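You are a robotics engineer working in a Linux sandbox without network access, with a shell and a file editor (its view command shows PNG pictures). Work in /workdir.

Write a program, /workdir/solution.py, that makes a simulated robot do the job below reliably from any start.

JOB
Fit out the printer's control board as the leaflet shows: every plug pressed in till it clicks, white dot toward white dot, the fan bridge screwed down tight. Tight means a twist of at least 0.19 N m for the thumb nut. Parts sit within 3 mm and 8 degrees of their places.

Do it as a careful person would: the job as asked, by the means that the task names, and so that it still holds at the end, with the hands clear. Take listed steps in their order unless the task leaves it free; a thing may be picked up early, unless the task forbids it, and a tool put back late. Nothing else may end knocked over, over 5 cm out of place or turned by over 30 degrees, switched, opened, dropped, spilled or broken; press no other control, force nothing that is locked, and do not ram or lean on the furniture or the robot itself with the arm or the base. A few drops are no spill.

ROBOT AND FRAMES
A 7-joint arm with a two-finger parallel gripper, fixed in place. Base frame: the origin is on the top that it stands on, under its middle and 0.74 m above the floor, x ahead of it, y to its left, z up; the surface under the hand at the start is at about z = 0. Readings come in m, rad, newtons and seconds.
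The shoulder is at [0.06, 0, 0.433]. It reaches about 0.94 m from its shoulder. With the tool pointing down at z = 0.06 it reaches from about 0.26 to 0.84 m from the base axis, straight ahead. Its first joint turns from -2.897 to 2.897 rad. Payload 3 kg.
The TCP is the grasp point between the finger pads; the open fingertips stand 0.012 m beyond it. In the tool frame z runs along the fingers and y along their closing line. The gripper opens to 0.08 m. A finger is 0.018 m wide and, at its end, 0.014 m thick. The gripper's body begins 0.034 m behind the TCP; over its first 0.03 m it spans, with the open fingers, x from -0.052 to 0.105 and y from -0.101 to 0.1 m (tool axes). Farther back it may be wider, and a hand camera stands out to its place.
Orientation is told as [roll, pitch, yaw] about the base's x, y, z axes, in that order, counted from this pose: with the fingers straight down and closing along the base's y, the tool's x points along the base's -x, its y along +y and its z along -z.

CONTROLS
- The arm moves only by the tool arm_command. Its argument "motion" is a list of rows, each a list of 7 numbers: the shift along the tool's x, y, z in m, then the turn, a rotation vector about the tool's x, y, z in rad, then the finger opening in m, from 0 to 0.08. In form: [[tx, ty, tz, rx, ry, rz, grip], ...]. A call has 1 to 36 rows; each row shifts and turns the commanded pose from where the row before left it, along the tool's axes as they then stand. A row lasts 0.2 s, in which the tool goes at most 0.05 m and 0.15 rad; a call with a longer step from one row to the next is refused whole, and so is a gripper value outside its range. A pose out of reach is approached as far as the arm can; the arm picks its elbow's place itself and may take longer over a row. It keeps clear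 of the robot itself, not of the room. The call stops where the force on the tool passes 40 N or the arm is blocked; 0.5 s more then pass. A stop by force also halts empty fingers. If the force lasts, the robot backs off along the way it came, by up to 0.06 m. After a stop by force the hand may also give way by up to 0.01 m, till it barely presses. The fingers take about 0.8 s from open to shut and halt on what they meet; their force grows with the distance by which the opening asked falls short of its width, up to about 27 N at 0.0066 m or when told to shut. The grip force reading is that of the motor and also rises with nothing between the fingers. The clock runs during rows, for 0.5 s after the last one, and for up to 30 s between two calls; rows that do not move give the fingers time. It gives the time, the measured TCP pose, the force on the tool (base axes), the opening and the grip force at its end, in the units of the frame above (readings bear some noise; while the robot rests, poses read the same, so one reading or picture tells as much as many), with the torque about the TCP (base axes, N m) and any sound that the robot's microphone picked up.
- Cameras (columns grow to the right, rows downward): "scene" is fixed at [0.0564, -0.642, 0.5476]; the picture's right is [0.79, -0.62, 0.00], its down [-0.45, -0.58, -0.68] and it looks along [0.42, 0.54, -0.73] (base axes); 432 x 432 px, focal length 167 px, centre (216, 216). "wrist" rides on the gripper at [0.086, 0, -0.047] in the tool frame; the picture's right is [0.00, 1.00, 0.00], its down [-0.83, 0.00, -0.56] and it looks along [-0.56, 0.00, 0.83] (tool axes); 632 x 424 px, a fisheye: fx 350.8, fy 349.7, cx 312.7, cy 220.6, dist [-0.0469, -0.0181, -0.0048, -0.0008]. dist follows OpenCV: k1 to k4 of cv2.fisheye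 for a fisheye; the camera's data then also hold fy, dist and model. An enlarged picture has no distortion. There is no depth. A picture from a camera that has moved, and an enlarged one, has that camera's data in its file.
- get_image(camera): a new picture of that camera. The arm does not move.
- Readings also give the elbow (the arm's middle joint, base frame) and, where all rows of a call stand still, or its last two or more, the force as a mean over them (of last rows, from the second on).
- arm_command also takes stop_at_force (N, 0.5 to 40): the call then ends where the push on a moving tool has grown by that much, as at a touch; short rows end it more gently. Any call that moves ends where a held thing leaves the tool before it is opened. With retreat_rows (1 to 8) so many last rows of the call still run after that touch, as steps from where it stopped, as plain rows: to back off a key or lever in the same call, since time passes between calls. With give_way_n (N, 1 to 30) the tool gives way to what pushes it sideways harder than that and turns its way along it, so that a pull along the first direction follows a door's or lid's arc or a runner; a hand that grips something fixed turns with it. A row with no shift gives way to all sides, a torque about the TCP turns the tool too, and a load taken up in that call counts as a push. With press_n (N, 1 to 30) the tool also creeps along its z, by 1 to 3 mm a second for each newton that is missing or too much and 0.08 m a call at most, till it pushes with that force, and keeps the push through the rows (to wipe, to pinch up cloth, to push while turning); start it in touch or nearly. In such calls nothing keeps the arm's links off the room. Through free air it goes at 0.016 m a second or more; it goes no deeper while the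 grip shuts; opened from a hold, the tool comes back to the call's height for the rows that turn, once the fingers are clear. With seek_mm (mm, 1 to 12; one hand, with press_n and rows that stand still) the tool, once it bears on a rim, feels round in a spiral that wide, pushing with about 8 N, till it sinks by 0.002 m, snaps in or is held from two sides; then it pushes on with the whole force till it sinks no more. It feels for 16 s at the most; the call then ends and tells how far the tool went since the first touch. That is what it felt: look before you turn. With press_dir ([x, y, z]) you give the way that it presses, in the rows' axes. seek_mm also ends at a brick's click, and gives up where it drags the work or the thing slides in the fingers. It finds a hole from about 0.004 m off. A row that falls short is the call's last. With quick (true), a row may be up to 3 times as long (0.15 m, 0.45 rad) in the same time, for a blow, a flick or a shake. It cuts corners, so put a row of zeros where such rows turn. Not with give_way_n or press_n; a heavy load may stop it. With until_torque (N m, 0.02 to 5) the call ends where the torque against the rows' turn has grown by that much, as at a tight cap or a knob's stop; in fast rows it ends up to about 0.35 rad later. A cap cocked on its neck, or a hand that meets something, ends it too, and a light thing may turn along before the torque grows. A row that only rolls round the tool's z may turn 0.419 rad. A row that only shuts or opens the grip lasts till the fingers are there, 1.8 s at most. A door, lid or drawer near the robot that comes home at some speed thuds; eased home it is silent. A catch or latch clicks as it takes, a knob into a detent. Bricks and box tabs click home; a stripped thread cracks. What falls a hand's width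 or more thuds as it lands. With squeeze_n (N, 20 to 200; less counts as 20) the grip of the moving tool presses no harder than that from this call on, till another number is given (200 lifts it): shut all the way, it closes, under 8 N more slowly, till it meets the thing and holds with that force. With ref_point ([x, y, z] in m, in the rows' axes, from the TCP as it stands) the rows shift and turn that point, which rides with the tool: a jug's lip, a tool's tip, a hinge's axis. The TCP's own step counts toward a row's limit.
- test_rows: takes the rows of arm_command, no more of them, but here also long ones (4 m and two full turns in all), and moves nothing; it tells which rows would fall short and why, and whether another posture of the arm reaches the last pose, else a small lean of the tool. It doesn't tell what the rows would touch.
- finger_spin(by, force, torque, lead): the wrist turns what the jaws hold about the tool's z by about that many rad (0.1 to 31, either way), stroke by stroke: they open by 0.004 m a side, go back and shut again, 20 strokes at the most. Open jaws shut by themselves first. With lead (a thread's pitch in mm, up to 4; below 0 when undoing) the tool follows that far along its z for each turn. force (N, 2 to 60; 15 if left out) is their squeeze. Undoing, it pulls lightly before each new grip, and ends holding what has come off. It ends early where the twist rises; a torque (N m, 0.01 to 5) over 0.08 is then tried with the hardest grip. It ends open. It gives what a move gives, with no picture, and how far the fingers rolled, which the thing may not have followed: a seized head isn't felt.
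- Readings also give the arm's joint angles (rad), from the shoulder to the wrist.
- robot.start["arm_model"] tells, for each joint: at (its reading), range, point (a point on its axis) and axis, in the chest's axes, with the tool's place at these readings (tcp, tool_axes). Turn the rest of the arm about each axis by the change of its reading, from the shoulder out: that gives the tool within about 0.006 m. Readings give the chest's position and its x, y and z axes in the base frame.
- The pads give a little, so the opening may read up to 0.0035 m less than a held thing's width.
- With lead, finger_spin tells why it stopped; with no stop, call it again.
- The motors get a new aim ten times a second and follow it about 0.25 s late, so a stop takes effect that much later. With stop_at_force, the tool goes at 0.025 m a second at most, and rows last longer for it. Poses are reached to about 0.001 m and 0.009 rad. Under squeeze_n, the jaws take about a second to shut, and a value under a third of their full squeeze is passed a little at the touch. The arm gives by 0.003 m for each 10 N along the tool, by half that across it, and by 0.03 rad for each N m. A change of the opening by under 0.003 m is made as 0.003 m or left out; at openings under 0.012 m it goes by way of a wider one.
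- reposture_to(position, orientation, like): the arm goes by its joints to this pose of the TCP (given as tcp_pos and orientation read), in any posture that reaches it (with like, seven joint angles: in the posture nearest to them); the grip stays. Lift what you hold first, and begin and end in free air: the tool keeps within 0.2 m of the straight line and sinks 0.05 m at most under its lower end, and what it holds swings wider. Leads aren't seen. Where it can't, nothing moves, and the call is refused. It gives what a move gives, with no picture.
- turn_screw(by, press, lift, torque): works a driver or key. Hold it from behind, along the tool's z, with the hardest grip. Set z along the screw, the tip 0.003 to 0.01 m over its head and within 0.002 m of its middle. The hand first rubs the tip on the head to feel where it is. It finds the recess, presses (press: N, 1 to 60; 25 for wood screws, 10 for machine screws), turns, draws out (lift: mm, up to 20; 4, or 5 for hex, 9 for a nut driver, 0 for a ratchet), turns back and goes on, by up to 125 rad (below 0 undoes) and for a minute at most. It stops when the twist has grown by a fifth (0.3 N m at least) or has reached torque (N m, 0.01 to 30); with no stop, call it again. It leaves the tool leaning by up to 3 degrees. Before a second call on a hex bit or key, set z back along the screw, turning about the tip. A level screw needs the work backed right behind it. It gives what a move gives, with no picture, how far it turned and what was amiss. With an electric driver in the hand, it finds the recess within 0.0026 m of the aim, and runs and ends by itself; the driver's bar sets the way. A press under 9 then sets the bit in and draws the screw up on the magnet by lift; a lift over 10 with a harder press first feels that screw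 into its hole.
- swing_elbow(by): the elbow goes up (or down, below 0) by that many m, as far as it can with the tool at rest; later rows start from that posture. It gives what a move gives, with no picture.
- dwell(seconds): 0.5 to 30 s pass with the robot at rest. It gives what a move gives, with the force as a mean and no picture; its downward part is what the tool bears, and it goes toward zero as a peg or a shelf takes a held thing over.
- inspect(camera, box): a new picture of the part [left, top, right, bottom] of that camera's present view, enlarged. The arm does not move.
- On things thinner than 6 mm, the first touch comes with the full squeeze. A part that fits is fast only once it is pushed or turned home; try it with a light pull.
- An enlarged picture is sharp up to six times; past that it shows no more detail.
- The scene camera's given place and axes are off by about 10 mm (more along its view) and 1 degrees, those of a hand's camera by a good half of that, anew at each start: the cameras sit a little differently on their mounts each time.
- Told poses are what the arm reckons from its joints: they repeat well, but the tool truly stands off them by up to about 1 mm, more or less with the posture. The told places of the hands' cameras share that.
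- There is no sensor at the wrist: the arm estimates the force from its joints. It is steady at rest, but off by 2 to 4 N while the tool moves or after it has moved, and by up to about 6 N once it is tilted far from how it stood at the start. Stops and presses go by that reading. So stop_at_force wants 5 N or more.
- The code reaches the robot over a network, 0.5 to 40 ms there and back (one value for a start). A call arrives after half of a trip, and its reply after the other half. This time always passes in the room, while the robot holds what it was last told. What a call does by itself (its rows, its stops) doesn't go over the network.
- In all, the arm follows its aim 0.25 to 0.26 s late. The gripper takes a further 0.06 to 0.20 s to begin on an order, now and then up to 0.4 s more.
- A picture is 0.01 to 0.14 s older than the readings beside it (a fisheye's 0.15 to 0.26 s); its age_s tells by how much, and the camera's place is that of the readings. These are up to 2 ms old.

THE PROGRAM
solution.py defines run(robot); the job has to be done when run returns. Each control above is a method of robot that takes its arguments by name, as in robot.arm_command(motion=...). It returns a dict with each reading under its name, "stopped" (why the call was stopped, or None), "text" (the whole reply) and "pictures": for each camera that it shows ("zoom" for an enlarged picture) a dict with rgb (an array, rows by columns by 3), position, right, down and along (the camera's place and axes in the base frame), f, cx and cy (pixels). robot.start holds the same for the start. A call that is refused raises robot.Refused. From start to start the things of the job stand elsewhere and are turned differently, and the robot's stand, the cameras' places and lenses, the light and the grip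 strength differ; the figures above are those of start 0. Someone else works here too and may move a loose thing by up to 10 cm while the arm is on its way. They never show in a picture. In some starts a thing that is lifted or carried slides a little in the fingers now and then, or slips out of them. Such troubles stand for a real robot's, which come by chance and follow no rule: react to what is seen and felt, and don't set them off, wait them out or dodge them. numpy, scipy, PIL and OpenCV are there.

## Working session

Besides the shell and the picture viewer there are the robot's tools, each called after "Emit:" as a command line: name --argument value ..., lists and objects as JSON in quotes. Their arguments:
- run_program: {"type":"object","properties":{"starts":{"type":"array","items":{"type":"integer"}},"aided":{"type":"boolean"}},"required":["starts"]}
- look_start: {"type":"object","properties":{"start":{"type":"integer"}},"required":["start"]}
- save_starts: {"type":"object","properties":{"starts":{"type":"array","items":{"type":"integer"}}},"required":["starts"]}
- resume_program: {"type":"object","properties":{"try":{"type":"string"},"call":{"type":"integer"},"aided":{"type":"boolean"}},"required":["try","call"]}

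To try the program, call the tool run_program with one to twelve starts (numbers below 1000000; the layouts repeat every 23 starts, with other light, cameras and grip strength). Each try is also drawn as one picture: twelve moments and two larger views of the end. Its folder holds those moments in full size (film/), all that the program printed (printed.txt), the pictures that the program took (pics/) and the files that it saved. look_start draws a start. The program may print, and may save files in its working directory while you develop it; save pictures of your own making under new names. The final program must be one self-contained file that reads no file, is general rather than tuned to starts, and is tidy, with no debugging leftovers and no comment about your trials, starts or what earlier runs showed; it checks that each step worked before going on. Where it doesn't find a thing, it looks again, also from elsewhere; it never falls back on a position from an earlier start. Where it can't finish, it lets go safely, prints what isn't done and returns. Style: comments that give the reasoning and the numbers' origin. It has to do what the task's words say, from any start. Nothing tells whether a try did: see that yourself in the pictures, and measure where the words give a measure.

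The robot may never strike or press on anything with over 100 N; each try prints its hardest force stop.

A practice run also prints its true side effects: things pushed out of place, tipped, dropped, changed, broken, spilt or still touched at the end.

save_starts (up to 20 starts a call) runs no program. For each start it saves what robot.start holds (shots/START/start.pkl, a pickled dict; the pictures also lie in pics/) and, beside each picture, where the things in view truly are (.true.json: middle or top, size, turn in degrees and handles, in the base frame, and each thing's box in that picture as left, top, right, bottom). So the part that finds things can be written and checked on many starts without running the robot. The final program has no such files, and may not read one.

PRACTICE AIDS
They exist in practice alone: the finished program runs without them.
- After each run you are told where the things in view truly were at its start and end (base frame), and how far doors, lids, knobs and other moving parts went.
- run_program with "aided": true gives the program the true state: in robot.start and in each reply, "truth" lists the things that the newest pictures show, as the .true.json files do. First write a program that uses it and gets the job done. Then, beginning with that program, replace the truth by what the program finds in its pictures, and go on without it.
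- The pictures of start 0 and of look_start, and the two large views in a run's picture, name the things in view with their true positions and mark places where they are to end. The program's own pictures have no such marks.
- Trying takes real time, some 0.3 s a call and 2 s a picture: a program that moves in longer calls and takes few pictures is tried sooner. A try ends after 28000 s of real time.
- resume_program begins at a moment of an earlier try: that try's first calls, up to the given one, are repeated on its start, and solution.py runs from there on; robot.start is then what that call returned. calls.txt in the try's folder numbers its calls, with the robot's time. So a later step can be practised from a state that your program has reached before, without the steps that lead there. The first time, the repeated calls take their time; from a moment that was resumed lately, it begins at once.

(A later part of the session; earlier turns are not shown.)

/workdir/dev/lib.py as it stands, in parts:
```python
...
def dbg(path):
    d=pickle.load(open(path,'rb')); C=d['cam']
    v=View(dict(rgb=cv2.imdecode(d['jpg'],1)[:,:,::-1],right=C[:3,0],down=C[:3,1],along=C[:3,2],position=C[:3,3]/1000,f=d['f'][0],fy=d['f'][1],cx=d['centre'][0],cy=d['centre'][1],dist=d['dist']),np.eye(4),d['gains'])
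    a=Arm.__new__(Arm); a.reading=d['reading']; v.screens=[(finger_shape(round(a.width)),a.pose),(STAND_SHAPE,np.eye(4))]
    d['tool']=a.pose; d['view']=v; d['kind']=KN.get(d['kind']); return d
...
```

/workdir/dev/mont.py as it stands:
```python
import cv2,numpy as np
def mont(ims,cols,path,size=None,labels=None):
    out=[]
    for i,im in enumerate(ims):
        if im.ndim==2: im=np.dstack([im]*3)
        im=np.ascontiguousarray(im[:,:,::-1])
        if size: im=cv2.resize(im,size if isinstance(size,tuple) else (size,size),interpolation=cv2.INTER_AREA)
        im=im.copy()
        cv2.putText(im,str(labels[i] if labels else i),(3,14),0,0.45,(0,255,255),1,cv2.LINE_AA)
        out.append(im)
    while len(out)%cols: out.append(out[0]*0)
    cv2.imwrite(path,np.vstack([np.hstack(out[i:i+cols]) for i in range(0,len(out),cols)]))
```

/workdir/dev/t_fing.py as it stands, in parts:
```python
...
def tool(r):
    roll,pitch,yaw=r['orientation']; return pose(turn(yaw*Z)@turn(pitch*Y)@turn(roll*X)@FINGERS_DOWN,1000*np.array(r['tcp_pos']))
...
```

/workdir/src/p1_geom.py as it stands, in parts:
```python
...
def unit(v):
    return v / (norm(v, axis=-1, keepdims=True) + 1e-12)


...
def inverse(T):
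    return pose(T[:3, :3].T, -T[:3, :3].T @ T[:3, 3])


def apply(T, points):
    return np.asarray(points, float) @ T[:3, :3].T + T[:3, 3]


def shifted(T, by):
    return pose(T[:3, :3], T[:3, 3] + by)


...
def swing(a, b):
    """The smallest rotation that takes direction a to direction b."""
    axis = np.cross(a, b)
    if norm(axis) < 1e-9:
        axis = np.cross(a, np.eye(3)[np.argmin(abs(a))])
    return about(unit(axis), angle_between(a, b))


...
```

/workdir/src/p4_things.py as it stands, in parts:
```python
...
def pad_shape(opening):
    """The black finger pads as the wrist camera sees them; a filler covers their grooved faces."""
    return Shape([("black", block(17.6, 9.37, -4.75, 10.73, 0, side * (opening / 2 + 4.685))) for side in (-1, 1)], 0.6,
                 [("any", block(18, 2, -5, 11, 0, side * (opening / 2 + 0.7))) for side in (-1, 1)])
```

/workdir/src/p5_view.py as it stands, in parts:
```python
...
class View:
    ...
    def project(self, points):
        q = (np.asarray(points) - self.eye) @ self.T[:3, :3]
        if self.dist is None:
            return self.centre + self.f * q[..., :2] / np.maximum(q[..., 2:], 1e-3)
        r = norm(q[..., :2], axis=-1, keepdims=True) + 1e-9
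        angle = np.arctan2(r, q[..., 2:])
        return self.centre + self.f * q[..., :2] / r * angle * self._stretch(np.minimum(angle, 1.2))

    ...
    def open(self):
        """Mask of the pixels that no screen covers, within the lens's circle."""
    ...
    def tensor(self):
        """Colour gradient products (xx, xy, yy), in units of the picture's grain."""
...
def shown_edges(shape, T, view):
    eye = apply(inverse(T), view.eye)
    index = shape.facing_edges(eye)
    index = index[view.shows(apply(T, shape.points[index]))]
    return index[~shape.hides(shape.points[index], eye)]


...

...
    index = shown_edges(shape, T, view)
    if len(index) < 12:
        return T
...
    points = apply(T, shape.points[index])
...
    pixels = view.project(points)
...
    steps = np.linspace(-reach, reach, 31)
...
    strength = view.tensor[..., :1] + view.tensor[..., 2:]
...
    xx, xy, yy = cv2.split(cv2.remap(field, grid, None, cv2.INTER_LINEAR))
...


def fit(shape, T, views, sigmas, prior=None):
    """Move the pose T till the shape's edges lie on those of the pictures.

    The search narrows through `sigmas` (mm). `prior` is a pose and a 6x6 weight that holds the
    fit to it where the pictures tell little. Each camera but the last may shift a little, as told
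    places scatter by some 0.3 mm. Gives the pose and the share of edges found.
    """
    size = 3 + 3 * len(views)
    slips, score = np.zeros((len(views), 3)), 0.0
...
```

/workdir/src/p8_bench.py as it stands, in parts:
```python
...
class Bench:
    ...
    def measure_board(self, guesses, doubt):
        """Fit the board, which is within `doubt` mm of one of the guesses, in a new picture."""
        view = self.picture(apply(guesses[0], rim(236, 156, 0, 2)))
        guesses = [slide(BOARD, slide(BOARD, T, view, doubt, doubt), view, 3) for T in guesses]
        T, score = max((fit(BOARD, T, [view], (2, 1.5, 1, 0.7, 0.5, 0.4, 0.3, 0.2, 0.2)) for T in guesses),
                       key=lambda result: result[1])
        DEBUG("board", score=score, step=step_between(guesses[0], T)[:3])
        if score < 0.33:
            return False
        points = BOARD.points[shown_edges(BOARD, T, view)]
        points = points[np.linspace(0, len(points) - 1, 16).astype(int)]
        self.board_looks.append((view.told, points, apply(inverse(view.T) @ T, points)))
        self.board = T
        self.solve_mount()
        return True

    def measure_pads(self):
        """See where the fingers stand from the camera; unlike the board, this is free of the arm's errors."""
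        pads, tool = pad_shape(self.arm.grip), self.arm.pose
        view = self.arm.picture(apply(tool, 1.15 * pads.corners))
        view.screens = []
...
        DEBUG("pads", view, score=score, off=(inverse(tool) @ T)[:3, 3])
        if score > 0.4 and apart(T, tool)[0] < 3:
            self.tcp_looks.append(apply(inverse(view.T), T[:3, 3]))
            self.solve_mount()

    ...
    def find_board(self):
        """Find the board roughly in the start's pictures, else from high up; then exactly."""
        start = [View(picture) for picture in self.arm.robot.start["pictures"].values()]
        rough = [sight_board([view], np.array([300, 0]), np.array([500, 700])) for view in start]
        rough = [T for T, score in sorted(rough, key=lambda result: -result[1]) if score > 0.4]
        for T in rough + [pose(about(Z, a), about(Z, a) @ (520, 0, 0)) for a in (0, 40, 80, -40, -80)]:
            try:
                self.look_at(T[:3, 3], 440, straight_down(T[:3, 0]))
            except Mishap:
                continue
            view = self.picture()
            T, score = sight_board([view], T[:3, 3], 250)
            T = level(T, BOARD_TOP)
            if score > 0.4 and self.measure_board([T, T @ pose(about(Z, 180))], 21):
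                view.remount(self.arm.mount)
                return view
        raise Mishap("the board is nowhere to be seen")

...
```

Emit:
run_program --starts '[0,1,2,3,4,5,6,7,8,9,10,11]' --aided true

```text
start 0: the program ran to its end; ended at 31 s after 37 calls; force stops 0; side effects: none; picture: runs/012_start0/film.png
truly, at the start (base frame, m): fan bridge middle [0.331, -0.376, 0.007], turned -45.0 degrees; white spacer middle [0.411, -0.045, 0.017], turned -120.0 degrees; white spacer middle [0.495, -0.465, 0.017], turned 52.0 degrees; blue motor driver middle [0.222, -0.271, 0.008], turned 120.0 degrees; blue motor driver middle [0.339, -0.178, 0.011], turned 153.0 degrees; blue motor driver middle [0.293, -0.046, 0.008], turned -70.0 degrees; blue motor driver middle [0.171, -0.203, 0.014], turned -59.0 degrees; gold motor driver middle [0.371, -0.142, 0.009], turned 135.0 degrees; green terminal plug middle [0.233, -0.466, 0.008], turned 148.0 degrees; green terminal plug middle [0.577, -0.649, 0.008], turned -82.0 degrees; green terminal plug middle [0.288, -0.58, 0.008], turned -158.0 degrees; red fuse middle [0.477, -0.518, 0.003], turned -81.0 degrees; yellow fuse middle [0.536, -0.25, 0.003], turned 57.0 degrees; orange relay middle [0.245, 0.028, 0.009], turned 149.0 degrees; wireless module middle [0.694, -0.477, 0.026], turned -50.0 degrees; teal firmware stick middle [0.625, -0.502, 0.027], turned -50.0 degrees
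truly, at the end (base frame, m): fan bridge middle [0.331, -0.376, 0.007], turned -45.0 degrees; white spacer middle [0.411, -0.045, 0.017], turned -120.0 degrees; white spacer middle [0.495, -0.465, 0.017], turned 52.0 degrees; blue motor driver middle [0.222, -0.271, 0.008], turned 120.0 degrees; blue motor driver middle [0.339, -0.178, 0.011], turned 153.0 degrees; blue motor driver middle [0.293, -0.046, 0.008], turned -70.0 degrees; blue motor driver middle [0.171, -0.203, 0.014], turned -59.0 degrees; gold motor driver middle [0.371, -0.142, 0.009], turned 135.0 degrees; green terminal plug middle [0.233, -0.466, 0.008], turned 148.0 degrees; green terminal plug middle [0.577, -0.649, 0.008], turned -82.0 degrees; green terminal plug middle [0.288, -0.58, 0.008], turned -158.0 degrees; red fuse middle [0.477, -0.518, 0.003], turned -81.0 degrees; yellow fuse middle [0.536, -0.25, 0.003], turned 57.0 degrees; wireless module middle [0.694, -0.477, 0.026], turned -50.0 degrees; teal firmware stick middle [0.625, -0.502, 0.027], turned -50.0 degrees; thumb nut middle [0.118, -0.389, 0.007], turned 56.0 degrees

start 1: the program ran to its end; ended at 31 s after 36 calls; force stops 0; side effects: none; picture: runs/012_start1/film.png
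truly, at the start (base frame, m): fan bridge middle [0.419, 0.085, 0.007], turned -90.0 degrees; white spacer middle [0.277, 0.373, 0.017], turned 114.0 degrees; white spacer middle [0.575, 0.07, 0.017], turned -114.0 degrees; blue motor driver middle [0.347, 0.141, 0.008], turned 29.0 degrees; blue motor driver middle [0.599, 0.171, 0.008], turned 90.0 degrees; blue motor driver middle [0.371, 0.244, 0.012], turned -118.0 degrees; blue motor driver middle [0.264, 0.083, 0.008], turned 19.0 degrees; gold motor driver middle [0.299, 0.434, 0.008], turned 26.0 degrees; green terminal plug middle [0.665, 0.106, 0.008], turned -43.0 degrees; green terminal plug middle [0.856, 0.16, 0.008], turned -34.0 degrees; green terminal plug middle [0.552, 0.133, 0.008], turned -113.0 degrees; red fuse middle [0.494, 0.104, 0.003], turned 40.0 degrees; yellow fuse middle [0.745, 0.27, 0.009], turned 29.0 degrees; orange relay middle [0.34, 0.505, 0.009], turned -98.0 degrees; wireless module middle [0.831, 0.3, 0.026], turned 2.0 degrees; teal firmware stick middle [0.808, 0.229, 0.027], turned 2.0 degrees
truly, at the end (base frame, m): fan bridge middle [0.419, 0.085, 0.007], turned -90.0 degrees; white spacer middle [0.277, 0.373, 0.017], turned 114.0 degrees; white spacer middle [0.575, 0.07, 0.017], turned -114.0 degrees; blue motor driver middle [0.347, 0.141, 0.008], turned 29.0 degrees; blue motor driver middle [0.599, 0.171, 0.008], turned 90.0 degrees; blue motor driver middle [0.371, 0.244, 0.012], turned -118.0 degrees; blue motor driver middle [0.264, 0.083, 0.008], turned 19.0 degrees; gold motor driver middle [0.299, 0.434, 0.008], turned 26.0 degrees; green terminal plug middle [0.665, 0.106, 0.008], turned -43.0 degrees; green terminal plug middle [0.856, 0.16, 0.008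], turned -34.0 degrees; green terminal plug middle [0.552, 0.133, 0.008], turned -113.0 degrees; red fuse middle [0.494, 0.104, 0.003], turned 40.0 degrees; yellow fuse middle [0.745, 0.27, 0.009], turned 29.0 degrees; orange relay middle [0.34, 0.505, 0.009], turned -98.0 degrees; wireless module middle [0.831, 0.3, 0.026], turned 2.0 degrees; teal firmware stick middle [0.808, 0.229, 0.027], turned 2.0 degrees

start 2: the program ran to its end; ended at 32 s after 34 calls; force stops 0; side effects: none; picture: runs/012_start2/film.png
truly, at the start (base frame, m): fan bridge middle [0.366, -0.27, 0.007], turned -45.0 degrees; white spacer middle [0.452, -0.383, 0.017], turned -154.0 degrees; white spacer middle [0.628, -0.174, 0.017], turned 142.0 degrees; blue motor driver middle [0.378, 0.074, 0.008], turned -59.0 degrees; blue motor driver middle [0.377, -0.372, 0.008], turned 80.0 degrees; blue motor driver middle [0.5, -0.047, 0.008], turned -106.0 degrees; blue motor driver middle [0.218, -0.122, 0.008], turned 165.0 degrees; gold motor driver middle [0.3, -0.364, 0.008], turned -95.0 degrees; green terminal plug middle [0.632, -0.239, 0.008], turned -46.0 degrees; green terminal plug middle [0.471, -0.423, 0.008], turned -123.0 degrees; green terminal plug middle [0.729, -0.245, 0.008], turned 79.0 degrees; red fuse middle [0.706, -0.468, 0.005], turned -87.0 degrees; yellow fuse middle [0.513, -0.386, 0.003], turned -148.0 degrees; orange relay middle [0.168, -0.138, 0.009], turned 21.0 degrees; wireless module middle [0.713, -0.414, 0.026], turned -46.0 degrees; teal firmware stick middle [0.645, -0.444, 0.027], turned -46.0 degrees
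truly, at the end (base frame, m): fan bridge middle [0.366, -0.27, 0.007], turned -45.0 degrees; white spacer middle [0.452, -0.383, 0.017], turned -154.0 degrees; white spacer middle [0.628, -0.174, 0.017], turned 142.0 degrees; blue motor driver middle [0.378, 0.074, 0.008], turned -59.0 degrees; blue motor driver middle [0.377, -0.372, 0.008], turned 80.0 degrees; blue motor driver middle [0.5, -0.047, 0.008], turned -106.0 degrees; blue motor driver middle [0.218, -0.122, 0.008], turned 165.0 degrees; green terminal plug middle [0.632, -0.239, 0.008], turned -46.0 degrees; green terminal plug middle [0.471, -0.423, 0.008], turned -123.0 degrees; green terminal plug middle [0.729, -0.245, 0.008], turned 79.0 degrees; red fuse middle [0.706, -0.468, 0.005], turned -87.0 degrees; yellow fuse middle [0.513, -0.386, 0.003], turned -148.0 degrees; orange relay middle [0.168, -0.138, 0.009], turned 21.0 degrees; wireless module middle [0.713, -0.414, 0.026], turned -46.0 degrees; teal firmware stick middle [0.645, -0.444, 0.027], turned -46.0 degrees; thumb nut middle [0.166, -0.337, 0.007], turned 50.0 degrees

start 3: the program ran to its end; ended at 29 s after 38 calls; force stops 0; side effects: none; picture: runs/012_start3/film.png
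truly, at the start (base frame, m): fan bridge middle [0.383, 0.151, 0.007], turned 3.0 degrees; white spacer middle [0.395, 0.092, 0.017], turned 43.0 degrees; white spacer middle [0.517, 0.418, 0.017], turned 123.0 degrees; blue motor driver middle [0.368, 0.383, 0.012], turned 175.0 degrees; blue motor driver middle [0.348, 0.058, 0.008], turned -81.0 degrees; blue motor driver middle [0.239, 0.401, 0.008], turned 105.0 degrees; blue motor driver middle [0.148, 0.414, 0.008], turned -130.0 degrees; gold motor driver middle [0.274, 0.321, 0.012], turned -93.0 degrees; green terminal plug middle [0.546, 0.017, 0.008], turned 0.0 degrees; green terminal plug middle [0.521, 0.378, 0.012], turned 17.0 degrees; green terminal plug middle [0.62, 0.323, 0.014], turned 139.0 degrees; red fuse middle [0.566, 0.269, 0.009], turned -174.0 degrees; yellow fuse middle [0.785, 0.244, 0.003], turned -28.0 degrees; orange relay middle [0.285, 0.064, 0.009], turned 125.0 degrees; wireless module middle [0.73, 0.305, 0.026], turned 0.0 degrees; teal firmware stick middle [0.705, 0.235, 0.027], turned 0.0 degrees
truly, at the end (base frame, m): fan bridge middle [0.383, 0.151, 0.007], turned 3.0 degrees; white spacer middle [0.395, 0.092, 0.017], turned 43.0 degrees; white spacer middle [0.517, 0.418, 0.017], turned 123.0 degrees; blue motor driver middle [0.368, 0.383, 0.012], turned 175.0 degrees; blue motor driver middle [0.348, 0.058, 0.008], turned -81.0 degrees; blue motor driver middle [0.239, 0.401, 0.008], turned 105.0 degrees; blue motor driver middle [0.148, 0.414, 0.008], turned -130.0 degrees; gold motor driver middle [0.274, 0.321, 0.012], turned -93.0 degrees; green terminal plug middle [0.546, 0.017, 0.008], turned 0.0 degrees; green terminal plug middle [0.521, 0.378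, 0.012], turned 17.0 degrees; green terminal plug middle [0.62, 0.323, 0.014], turned 139.0 degrees; red fuse middle [0.566, 0.269, 0.009], turned -174.0 degrees; yellow fuse middle [0.785, 0.244, 0.003], turned -28.0 degrees; orange relay middle [0.285, 0.064, 0.009], turned 125.0 degrees; wireless module middle [0.73, 0.305, 0.026], turned 0.0 degrees; teal firmware stick middle [0.705, 0.235, 0.027], turned 0.0 degrees

start 4: the program ran to its end; ended at 29 s after 35 calls; force stops 0; side effects: none; picture: runs/012_start4/film.png
truly, at the start (base frame, m): fan bridge middle [0.405, -0.234, 0.007], turned -45.0 degrees; white spacer middle [0.242, -0.07, 0.017], turned 125.0 degrees; white spacer middle [0.626, -0.411, 0.017], turned 58.0 degrees; blue motor driver middle [0.408, 0.109, 0.008], turned -177.0 degrees; blue motor driver middle [0.519, 0.007, 0.008], turned 7.0 degrees; blue motor driver middle [0.281, -0.301, 0.008], turned -85.0 degrees; blue motor driver middle [0.471, 0.074, 0.008], turned 38.0 degrees; gold motor driver middle [0.192, -0.128, 0.008], turned 132.0 degrees; green terminal plug middle [0.348, -0.36, 0.008], turned -157.0 degrees; green terminal plug middle [0.503, -0.566, 0.008], turned 26.0 degrees; green terminal plug middle [0.571, -0.355, 0.008], turned 22.0 degrees; red fuse middle [0.668, -0.463, 0.003], turned -159.0 degrees; yellow fuse middle [0.543, -0.313, 0.003], turned 46.0 degrees; orange relay middle [0.379, 0.066, 0.009], turned -48.0 degrees; wireless module middle [0.781, -0.365, 0.026], turned -44.0 degrees; teal firmware stick middle [0.714, -0.398, 0.027], turned -44.0 degrees
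truly, at the end (base frame, m): fan bridge middle [0.405, -0.234, 0.007], turned -45.0 degrees; white spacer middle [0.242, -0.07, 0.017], turned 125.0 degrees; white spacer middle [0.626, -0.411, 0.017], turned 58.0 degrees; blue motor driver middle [0.408, 0.109, 0.008], turned -177.0 degrees; blue motor driver middle [0.519, 0.007, 0.008], turned 7.0 degrees; blue motor driver middle [0.281, -0.301, 0.008], turned -85.0 degrees; blue motor driver middle [0.471, 0.074, 0.008], turned 38.0 degrees; gold motor driver middle [0.192, -0.128, 0.008], turned 132.0 degrees; green terminal plug middle [0.503, -0.566, 0.008], turned 26.0 degrees; green terminal plug middle [0.571, -0.355, 0.008], turned 22.0 degrees; red fuse middle [0.668, -0.463, 0.003], turned -159.0 degrees; yellow fuse middle [0.543, -0.313, 0.003], turned 46.0 degrees; orange relay middle [0.379, 0.066, 0.009], turned -48.0 degrees; wireless module middle [0.781, -0.365, 0.026], turned -44.0 degrees; teal firmware stick middle [0.714, -0.398, 0.027], turned -44.0 degrees; thumb nut middle [0.289, -0.207, 0.007], turned -135.0 degrees

start 5: the program ran to its end; ended at 32 s after 34 calls; force stops 0; side effects: none; picture: runs/012_start5/film.png
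truly, at the start (base frame, m): fan bridge middle [0.472, 0.305, 0.007], turned -135.0 degrees; white spacer middle [0.531, 0.483, 0.017], turned -27.0 degrees; white spacer middle [0.249, 0.09, 0.017], turned -50.0 degrees; blue motor driver middle [0.633, 0.537, 0.008], turned -23.0 degrees; blue motor driver middle [0.476, 0.421, 0.008], turned 92.0 degrees; blue motor driver middle [0.786, 0.328, 0.008], turned -75.0 degrees; blue motor driver middle [0.554, 0.338, 0.009], turned 142.0 degrees; gold motor driver middle [0.579, 0.419, 0.008], turned -45.0 degrees; green terminal plug middle [0.335, -0.127, 0.008], turned -16.0 degrees; green terminal plug middle [0.457, -0.037, 0.008], turned 168.0 degrees; green terminal plug middle [0.233, -0.072, 0.008], turned -171.0 degrees; red fuse middle [0.349, 0.274, 0.003], turned 80.0 degrees; yellow fuse middle [0.402, 0.17, 0.003], turned 146.0 degrees; orange relay middle [0.359, 0.339, 0.009], turned 145.0 degrees; wireless module middle [0.336, -0.025, 0.026], turned -135.0 degrees; teal firmware stick middle [0.304, 0.042, 0.027], turned -135.0 degrees
truly, at the end (base frame, m): fan bridge middle [0.472, 0.305, 0.007], turned -135.0 degrees; white spacer middle [0.531, 0.483, 0.017], turned -27.0 degrees; white spacer middle [0.249, 0.09, 0.017], turned -50.0 degrees; blue motor driver middle [0.633, 0.537, 0.008], turned -23.0 degrees; blue motor driver middle [0.476, 0.421, 0.008], turned 92.0 degrees; blue motor driver middle [0.786, 0.328, 0.008], turned -75.0 degrees; blue motor driver middle [0.554, 0.338, 0.009], turned 142.0 degrees; gold motor driver middle [0.579, 0.419, 0.008], turned -45.0 degrees; green terminal plug middle [0.335, -0.127, 0.008], turned -16.0 degrees; green terminal plug middle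 [0.457, -0.037, 0.008], turned 168.0 degrees; green terminal plug middle [0.233, -0.072, 0.008], turned -171.0 degrees; red fuse middle [0.349, 0.274, 0.003], turned 80.0 degrees; yellow fuse middle [0.402, 0.17, 0.003], turned 146.0 degrees; orange relay middle [0.359, 0.339, 0.009], turned 145.0 degrees; wireless module middle [0.336, -0.025, 0.026], turned -135.0 degrees; teal firmware stick middle [0.304, 0.042, 0.027], turned -135.0 degrees

start 6: the program ran to its end; ended at 32 s after 37 calls; force stops 0; side effects: none; picture: runs/012_start6/film.png
truly, at the start (base frame, m): fan bridge middle [0.344, 0.092, 0.007], turned -86.0 degrees; white spacer middle [0.467, 0.103, 0.017], turned -8.0 degrees; white spacer middle [0.603, 0.391, 0.017], turned -34.0 degrees; blue motor driver middle [0.191, 0.387, 0.008], turned 134.0 degrees; blue motor driver middle [-0.014, 0.324, 0.008], turned 161.0 degrees; blue motor driver middle [0.08, 0.368, 0.008], turned 177.0 degrees; blue motor driver middle [0.24, 0.159, 0.008], turned 148.0 degrees; gold motor driver middle [0.265, 0.238, 0.011], turned 144.0 degrees; green terminal plug middle [0.809, 0.186, 0.008], turned -10.0 degrees; green terminal plug middle [0.517, 0.159, 0.008], turned -170.0 degrees; green terminal plug middle [0.681, 0.157, 0.008], turned -86.0 degrees; red fuse middle [0.366, 0.385, 0.007], turned -84.0 degrees; yellow fuse middle [0.596, 0.116, 0.003], turned -119.0 degrees; orange relay middle [0.254, 0.316, 0.009], turned -174.0 degrees; wireless module middle [0.726, 0.297, 0.026], turned -5.0 degrees; teal firmware stick middle [0.696, 0.229, 0.027], turned -5.0 degrees
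truly, at the end (base frame, m): fan bridge middle [0.344, 0.092, 0.007], turned -86.0 degrees; white spacer middle [0.467, 0.103, 0.017], turned -8.0 degrees; white spacer middle [0.603, 0.391, 0.017], turned -34.0 degrees; blue motor driver middle [0.191, 0.387, 0.008], turned 134.0 degrees; blue motor driver middle [-0.014, 0.324, 0.008], turned 161.0 degrees; blue motor driver middle [0.08, 0.368, 0.008], turned 177.0 degrees; blue motor driver middle [0.24, 0.159, 0.008], turned 148.0 degrees; gold motor driver middle [0.265, 0.238, 0.011], turned 144.0 degrees; green terminal plug middle [0.809, 0.186, 0.008], turned -10.0 degrees; green terminal plug middle [0.517, 0.159, 0.008], turned -170.0 degrees; green terminal plug middle [0.681, 0.157, 0.008], turned -86.0 degrees; red fuse middle [0.366, 0.385, 0.007], turned -84.0 degrees; yellow fuse middle [0.596, 0.116, 0.003], turned -119.0 degrees; orange relay middle [0.254, 0.316, 0.009], turned -174.0 degrees; wireless module middle [0.726, 0.297, 0.026], turned -5.0 degrees; teal firmware stick middle [0.696, 0.229, 0.027], turned -5.0 degrees

start 7: the program ran to its end; ended at 32 s after 36 calls; force stops 0; side effects: none; picture: runs/012_start7/film.png
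truly, at the start (base frame, m): fan bridge middle [0.0, -0.4, 0.007], turned 2.0 degrees; white spacer middle [0.358, -0.192, 0.017], turned -14.0 degrees; white spacer middle [0.176, -0.657, 0.017], turned -147.0 degrees; blue motor driver middle [0.203, -0.256, 0.015], turned -142.0 degrees; blue motor driver middle [0.077, -0.236, 0.008], turned 103.0 degrees; blue motor driver middle [0.331, -0.286, 0.008], turned -165.0 degrees; blue motor driver middle [0.138, -0.259, 0.014], turned 99.0 degrees; gold motor driver middle [0.347, -0.374, 0.009], turned -32.0 degrees; green terminal plug middle [0.345, -0.566, 0.009], turned 0.0 degrees; green terminal plug middle [0.303, -0.788, 0.014], turned -29.0 degrees; green terminal plug middle [0.089, -0.763, 0.008], turned -166.0 degrees; red fuse middle [0.193, -0.618, 0.003], turned 179.0 degrees; yellow fuse middle [0.075, -0.601, 0.003], turned 35.0 degrees; orange relay middle [0.264, -0.213, 0.012], turned -3.0 degrees; wireless module middle [0.355, -0.774, 0.026], turned -81.0 degrees; teal firmware stick middle [0.282, -0.761, 0.027], turned -81.0 degrees
truly, at the end (base frame, m): fan bridge middle [0.0, -0.4, 0.007], turned 2.0 degrees; white spacer middle [0.176, -0.657, 0.017], turned -147.0 degrees; blue motor driver middle [0.203, -0.256, 0.015], turned -142.0 degrees; blue motor driver middle [0.077, -0.236, 0.008], turned 103.0 degrees; blue motor driver middle [0.331, -0.286, 0.008], turned -165.0 degrees; blue motor driver middle [0.138, -0.259, 0.014], turned 99.0 degrees; gold motor driver middle [0.347, -0.374, 0.009], turned -32.0 degrees; green terminal plug middle [0.345, -0.566, 0.009], turned 0.0 degrees; green terminal plug middle [0.303, -0.788, 0.014], turned -29.0 degrees; green terminal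 plug middle [0.089, -0.763, 0.008], turned -166.0 degrees; red fuse middle [0.193, -0.618, 0.003], turned 179.0 degrees; yellow fuse middle [0.075, -0.601, 0.003], turned 35.0 degrees; orange relay middle [0.264, -0.213, 0.012], turned -3.0 degrees; wireless module middle [0.355, -0.774, 0.026], turned -81.0 degrees; teal firmware stick middle [0.282, -0.761, 0.027], turned -81.0 degrees; thumb nut middle [0.113, -0.329, 0.007], turned -153.0 degrees

start 8: the program ran to its end; ended at 32 s after 37 calls; force stops 0; side effects: none; picture: runs/012_start8/film.png
truly, at the start (base frame, m): fan bridge middle [0.394, -0.485, 0.007], turned 141.0 degrees; white spacer middle [0.368, 0.008, 0.017], turned -55.0 degrees; white spacer middle [0.832, -0.349, 0.017], turned 90.0 degrees; blue motor driver middle [0.51, -0.041, 0.008], turned 118.0 degrees; blue motor driver middle [0.274, -0.216, 0.008], turned -105.0 degrees; blue motor driver middle [0.39, 0.092, 0.008], turned -148.0 degrees; blue motor driver middle [0.473, 0.006, 0.008], turned -35.0 degrees; gold motor driver middle [0.15, -0.137, 0.008], turned -134.0 degrees; green terminal plug middle [0.498, -0.351, 0.008], turned 138.0 degrees; green terminal plug middle [0.679, -0.237, 0.008], turned 55.0 degrees; green terminal plug middle [0.692, -0.174, 0.008], turned -116.0 degrees; red fuse middle [0.598, -0.147, 0.003], turned 77.0 degrees; yellow fuse middle [0.381, -0.288, 0.003], turned 28.0 degrees; orange relay middle [0.253, -0.268, 0.009], turned 157.0 degrees; wireless module middle [0.667, -0.437, 0.026], turned -42.0 degrees; teal firmware stick middle [0.602, -0.473, 0.027], turned -42.0 degrees
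truly, at the end (base frame, m): fan bridge middle [0.394, -0.485, 0.007], turned 141.0 degrees; white spacer middle [0.368, 0.008, 0.017], turned -55.0 degrees; white spacer middle [0.832, -0.349, 0.017], turned 90.0 degrees; blue motor driver middle [0.274, -0.216, 0.008], turned -105.0 degrees; blue motor driver middle [0.39, 0.092, 0.008], turned -148.0 degrees; blue motor driver middle [0.473, 0.006, 0.008], turned -35.0 degrees; gold motor driver middle [0.15, -0.137, 0.008], turned -134.0 degrees; green terminal plug middle [0.498, -0.351, 0.008], turned 138.0 degrees; green terminal plug middle [0.679, -0.237, 0.008], turned 55.0 degrees; green terminal plug middle [0.692, -0.174, 0.008], turned -116.0 degrees; red fuse middle [0.598, -0.147, 0.003], turned 77.0 degrees; yellow fuse middle [0.381, -0.288, 0.003], turned 28.0 degrees; orange relay middle [0.253, -0.268, 0.009], turned 157.0 degrees; wireless module middle [0.667, -0.437, 0.026], turned -42.0 degrees; teal firmware stick middle [0.602, -0.473, 0.027], turned -42.0 degrees; thumb nut middle [0.322, -0.238, 0.007], turned 152.0 degrees

start 9: the program ran to its end; ended at 30 s after 39 calls; force stops 0; side effects: none; picture: runs/012_start9/film.png
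truly, at the start (base frame, m): fan bridge middle [0.527, -0.087, 0.007], turned -79.0 degrees; white spacer middle [0.294, 0.252, 0.017], turned 60.0 degrees; white spacer middle [0.631, -0.029, 0.017], turned 163.0 degrees; blue motor driver middle [0.369, -0.027, 0.008], turned 53.0 degrees; blue motor driver middle [0.375, 0.287, 0.008], turned 87.0 degrees; blue motor driver middle [0.41, 0.041, 0.008], turned 143.0 degrees; blue motor driver middle [0.366, 0.093, 0.011], turned 148.0 degrees; gold motor driver middle [0.269, 0.203, 0.008], turned -59.0 degrees; green terminal plug middle [0.662, 0.262, 0.008], turned 25.0 degrees; green terminal plug middle [0.622, 0.134, 0.012], turned 180.0 degrees; green terminal plug middle [0.642, 0.088, 0.008], turned -126.0 degrees; red fuse middle [0.426, -0.01, 0.003], turned -46.0 degrees; yellow fuse middle [0.803, -0.048, 0.003], turned -69.0 degrees; orange relay middle [0.248, 0.021, 0.015], turned -84.0 degrees; wireless module middle [0.849, 0.157, 0.026], turned -5.0 degrees; teal firmware stick middle [0.818, 0.089, 0.027], turned -5.0 degrees
truly, at the end (base frame, m): fan bridge middle [0.527, -0.087, 0.007], turned -79.0 degrees; white spacer middle [0.294, 0.252, 0.017], turned 60.0 degrees; white spacer middle [0.631, -0.029, 0.017], turned 163.0 degrees; blue motor driver middle [0.369, -0.027, 0.008], turned 53.0 degrees; blue motor driver middle [0.375, 0.287, 0.008], turned 87.0 degrees; blue motor driver middle [0.41, 0.041, 0.008], turned 143.0 degrees; blue motor driver middle [0.366, 0.093, 0.011], turned 148.0 degrees; gold motor driver middle [0.269, 0.203, 0.008], turned -59.0 degrees; green terminal plug middle [0.662, 0.262, 0.008], turned 25.0 degrees; green terminal plug middle [0.622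, 0.134, 0.012], turned 180.0 degrees; green terminal plug middle [0.642, 0.088, 0.008], turned -126.0 degrees; red fuse middle [0.426, -0.01, 0.003], turned -46.0 degrees; yellow fuse middle [0.803, -0.048, 0.003], turned -69.0 degrees; orange relay middle [0.248, 0.021, 0.015], turned -84.0 degrees; wireless module middle [0.849, 0.157, 0.026], turned -5.0 degrees; teal firmware stick middle [0.818, 0.089, 0.027], turned -5.0 degrees

start 10: the program ran to its end; ended at 30 s after 38 calls; force stops 0; side effects: none; picture: runs/012_start10/film.png
truly, at the start (base frame, m): fan bridge middle [0.067, -0.435, 0.007], turned -90.0 degrees; white spacer middle [0.026, -0.575, 0.017], turned -57.0 degrees; white spacer middle [0.29, -0.7, 0.017], turned 156.0 degrees; blue motor driver middle [0.391, -0.295, 0.008], turned -98.0 degrees; blue motor driver middle [0.158, -0.303, 0.008], turned 148.0 degrees; blue motor driver middle [0.297, -0.478, 0.011], turned -51.0 degrees; gold motor driver middle [-0.014, -0.331, 0.008], turned 63.0 degrees; green terminal plug middle [0.066, -0.649, 0.008], turned 174.0 degrees; green terminal plug middle [0.285, -0.613, 0.008], turned -165.0 degrees; green terminal plug middle [-0.105, -0.638, 0.008], turned 43.0 degrees; red fuse middle [0.204, -0.65, 0.009], turned -95.0 degrees; yellow fuse middle [0.12, -0.484, 0.007], turned 178.0 degrees; orange relay middle [0.056, -0.222, 0.009], turned -59.0 degrees; wireless module middle [0.157, -0.78, 0.026], turned -101.0 degrees; teal firmware stick middle [0.093, -0.742, 0.027], turned -101.0 degrees; thumb nut middle [0.297, -0.371, 0.007], turned -12.0 degrees
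truly, at the end (base frame, m): fan bridge middle [0.067, -0.435, 0.007], turned -90.0 degrees; white spacer middle [0.026, -0.575, 0.017], turned -57.0 degrees; white spacer middle [0.29, -0.7, 0.017], turned 156.0 degrees; blue motor driver middle [0.391, -0.295, 0.008], turned -98.0 degrees; blue motor driver middle [0.158, -0.303, 0.008], turned 148.0 degrees; blue motor driver middle [0.297, -0.478, 0.011], turned -51.0 degrees; gold motor driver middle [-0.014, -0.331, 0.008], turned 63.0 degrees; green terminal plug middle [0.066, -0.649, 0.008], turned 174.0 degrees; green terminal plug middle [0.285, -0.613, 0.008], turned -165.0 degrees; green terminal plug middle [-0.105, -0.638, 0.008], turned 43.0 degrees; red fuse middle [0.204, -0.65, 0.009], turned -95.0 degrees; yellow fuse middle [0.12, -0.484, 0.007], turned 178.0 degrees; wireless module middle [0.157, -0.78, 0.026], turned -101.0 degrees; teal firmware stick middle [0.093, -0.742, 0.027], turned -101.0 degrees; thumb nut middle [0.297, -0.371, 0.007], turned -12.0 degrees; thumb nut middle [-0.02, -0.518, 0.007], turned 36.0 degrees

start 11: the program ran to its end; ended at 28 s after 36 calls; force stops 0; side effects: none; picture: runs/012_start11/film.png
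truly, at the start (base frame, m): fan bridge middle [0.384, -0.385, 0.007], turned 123.0 degrees; white spacer middle [0.357, -0.189, 0.017], turned -88.0 degrees; white spacer middle [0.515, -0.376, 0.017], turned 102.0 degrees; blue motor driver middle [0.32, -0.103, 0.013], turned -46.0 degrees; blue motor driver middle [0.478, 0.109, 0.008], turned 166.0 degrees; blue motor driver middle [0.345, 0.148, 0.008], turned -154.0 degrees; blue motor driver middle [0.468, 0.017, 0.008], turned 104.0 degrees; gold motor driver middle [0.457, -0.276, 0.008], turned 36.0 degrees; green terminal plug middle [0.567, -0.369, 0.008], turned 131.0 degrees; green terminal plug middle [0.662, -0.224, 0.012], turned -167.0 degrees; green terminal plug middle [0.735, -0.314, 0.008], turned -121.0 degrees; red fuse middle [0.537, -0.503, 0.003], turned -18.0 degrees; yellow fuse middle [0.781, -0.334, 0.003], turned 38.0 degrees; orange relay middle [0.651, -0.158, 0.011], turned 69.0 degrees; wireless module middle [0.78, -0.45, 0.026], turned -42.0 degrees; teal firmware stick middle [0.714, -0.485, 0.027], turned -42.0 degrees
truly, at the end (base frame, m): fan bridge middle [0.384, -0.385, 0.007], turned 123.0 degrees; white spacer middle [0.357, -0.189, 0.017], turned -88.0 degrees; white spacer middle [0.515, -0.376, 0.017], turned 102.0 degrees; blue motor driver middle [0.468, 0.017, 0.008], turned 104.0 degrees; gold motor driver middle [0.457, -0.276, 0.008], turned 36.0 degrees; green terminal plug middle [0.567, -0.369, 0.008], turned 131.0 degrees; green terminal plug middle [0.662, -0.224, 0.012], turned -167.0 degrees; green terminal plug middle [0.735, -0.314, 0.008], turned -121.0 degrees; red fuse middle [0.537, -0.503, 0.003], turned -18.0 degrees; yellow fuse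 middle [0.781, -0.334, 0.003], turned 38.0 degrees; orange relay middle [0.651, -0.158, 0.011], turned 69.0 degrees; wireless module middle [0.78, -0.45, 0.026], turned -42.0 degrees; teal firmware stick middle [0.714, -0.485, 0.027], turned -42.0 degrees; thumb nut middle [0.303, -0.202, 0.007], turned -151.0 degrees; thumb nut middle [0.541, -0.575, 0.007], turned 40.0 degrees; plug holder middle [0.705, -0.429, 0.006], turned -42.0 degrees
```

```bash
cd /workdir; for d in runs/012_*; do echo $d $(grep "board " $d/log.txt | sed 's/.*score=\([0-9.]*\).*/\1/') $(grep pads $d/log.txt | sed 's/.*pads//') $(grep mount $d/log.txt | tail -1| sed 's/.*mount//') $(grep ^holder $d/log.txt | awk '{printf "%.2f %.2f ",$2,$3}'); done
```

```text
runs/012_start0 0.59 0.56 0.62 0.66 0.54 score=0.56 off=[ 0.87 -0.36 0.01] x=[ 2.11 -2.76 4.61 2.14 2.59 -5.08 -0.03 -0.13 0.36 -1.6 ] rms=0.45 0.91 0.52 1.00 0.48
runs/012_start1 0.6 0.58 0.62 0.68 0.59 score=0.52 off=[ 0.62 -0.99 -0.16] x=[-3.39 -3.3 -6.99 -8.75 -0.65 11.66 0.05 -0.02 0.01 -1.51] rms=0.35 0.94 0.61 0.96 0.53
runs/012_start10 0.55 0.53 0.46 0.49 0.5 score=0.44 off=[-0.25 -0.69 0.08] x=[ 0.63 3.88 -2.15 -6.25 2.2 1.76 0.16 0.52 0.11 1.94] rms=0.31 0.97 0.48 0.94 0.62
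runs/012_start11 0.6 0.59 0.63 0.61 0.5 score=0.49 off=[-0.09 0.38 0.83] x=[ -1.42 1.85 -5.33 12.57 -7.3 -12.83 0.03 -0.07 0.29 1.44] rms=0.38 0.96 0.51 0.97 0.49
runs/012_start2 0.59 0.6 0.63 0.67 0.57 score=0.49 off=[ 1.12 0.45 -0.37] x=[-1.84 3.96 -5.15 -4.49 9.26 4.17 -0.01 0.04 -0.14 0.42] rms=0.34 1.00 0.56 0.96 0.57
runs/012_start3 0.59 0.58 0.66 0.64 0.54 score=0.55 off=[-1.56 -0.23 0.01] x=[ -0.04 5.15 -10.65 -13.67 -0.63 -10.26 0.16 0.12 0.76 4.12] rms=0.55 0.87 0.64 0.91 0.54
runs/012_start4 0.57 0.54 0.59 0.59 0.49 score=0.45 off=[-0.67 0.61 -0.5 ] x=[ 8.9 5.65 -8.53 -1.82 1.13 2.59 -0.08 0.04 -0.35 -1.39] rms=0.42 1.00 0.52 0.96 0.60
runs/012_start5 0.54 0.5 0.54 0.56 0.48 score=0.45 off=[-0.39 0.6 -0.8 ] x=[-3.78 0.44 -1.66 -2.02 4.73 -4.79 0.41 0.55 0.13 2.16] rms=0.36 1.00 0.57 0.96 0.48
runs/012_start6 0.58 0.56 0.6 0.59 0.51 score=0.48 off=[ 0.02 -0.78 0.42] x=[-2.49 5.61 0.32 -6.4 4.07 -7.46 0.06 -0.04 0.29 0.48] rms=0.35 0.86 0.62 0.98 0.44
runs/012_start7 0.58 0.57 0.6 0.63 0.53 score=0.47 off=[ 1. -0.82 -0.11] x=[ 5.3 -3.45 -1.78 10.39 6.57 8.68 0.02 -0.04 -0.2 -1.63] rms=0.35 0.90 0.54 0.96 0.56
runs/012_start8 0.6 0.55 0.64 0.64 0.57 score=0.5 off=[0.28 0.66 1.04] x=[ 1.43 3.21 -0.34 3.13 9.16 -9.13 -0.01 -0.07 0.01 0.06] rms=0.22 1.00 0.57 0.94 0.56
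runs/012_start9 0.14 0.44 0.6 0.61 0.61 0.5 score=0.55 off=[-0.88 0.21 -0.12] x=[ 0.07 -0.44 13.28 -5.79 0.51 -0.22 0.03 -0.05 0.14 0. ] rms=0.48 0.80 0.57 0.98 0.56
```

```bash
cd /workdir; python - <<'E'
s=open('/workdir/src/p8_bench.py').read()
s=s.replace('''        guesses = [slide(pads, shifted(tool, d * unit(tool[:3, 3] - view.eye)), view, 3) for d in (-1.5, 0, 1.5)]
        T, score = max((fit(pads, T, [view], COARSE[3:] + FINE, (tool, np.diag([0, 0, 0, 1e4, 1e6, 1e4])))
                        for T in guesses), key=lambda result: result[1])
''','''        T, score = fit(pads, slide(pads, tool, view, 3, 3), [view], FINE, (tool, np.diag([0, 0, 0, 1e4, 1e6, 1e4])))
''').replace("score > 0.45 and apart","score > 0.4 and apart")
s=s.replace("slide(BOARD, slide(BOARD, T, view, doubt), view, 3)","slide(BOARD, slide(BOARD, T, view, doubt, doubt), view, 3)").replace("180))], 12)","180))], 21)")
open('/workdir/src/p8_bench.py','w').write(s)
s=open('/workdir/src/p5_view.py').read()
a=s.index("def slide("); b=s.index("def fit(")
s=s[:a]+'''def slide(shape, T, view, reach, depth=0):
    """Shift T to where most of its edges show: up to `reach` mm across the line of sight, `depth` along it."""
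    index = shown_edges(shape, T, view)
    if len(index) < 12:
        return T
    index = index[::1 + len(index) // 200]
    points = apply(T, shape.points[index])
    nx, ny = unit(np.cross(points - view.eye, shape.tangents[index] @ T[:3, :3].T) @ view.T[:3, :2]).T
    sight = swing(Z, points.mean(0) - view.eye)
    pixels = view.project(points)
    rates = view.project(points + sight.T[:, None]) - pixels
    steps = np.linspace(-reach, reach, 31)
    shifts = np.array(list(itertools.product(steps, steps, np.unique(np.linspace(-depth, depth, 7)))))
    grid = (pixels + np.tensordot(shifts, rates, 1)).astype(np.float32)
    pitch = norm(rates[0], axis=1).mean() * reach / 15
    strength = view.tensor[..., :1] + view.tensor[..., 2:]
    field = cv2.GaussianBlur(view.tensor / (strength + 25), (0, 0), max(0.5, 0.6 * pitch))
    xx, xy, yy = cv2.split(cv2.remap(field, grid, None, cv2.INTER_LINEAR))
    across = xx @ (nx * nx) + 2 * xy @ (nx * ny) + yy @ (ny * ny)
    return shifted(T, sight @ shifts[(2 * across - (xx + yy).sum(1)).argmax()])


'''+s[b:]
open('/workdir/src/p5_view.py','w').write(s)
E
cd dev; python - <<'E'
from lib import *
for f in sorted(glob.glob('../runs/012*/dbg/01[12].pkl')):
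    d=dbg(f)
    if d['tag']!='pads': continue
    v=d['view']; v.screens=[]; pads=pad_shape(60); tool=d['tool']; t=time.time()
    T,s=fit(pads, slide(pads, tool, v, 3, 3), [v], FINE, (tool, np.diag([0, 0, 0, 1e4, 1e6, 1e4]))); print(round(s,2),(inverse(tool)@T)[:3,3]-d['kw']['off'],end=';')
print(time.time()-t)
E
```

```text
0.55 [-0.  0. -0.];0.51 [-1.99  0.09  1.25];0.56 [-2.   -0.11  1.23];0.6 [-2.23  0.03  1.33];0.54 [-2.21  0.05  1.32];0.59 [-1.19  0.59  0.82];0.59 [-2.46 -0.37  1.52];0.54 [-1.19 -0.55  0.64];0.62 [-2.14  0.05  1.23];0.53 [-1.12 -0.63  0.59];0.57 [-1.98 -0.07  1.13];0.54 [-0.01 -0.    0.  ];0.04181075096130371
```

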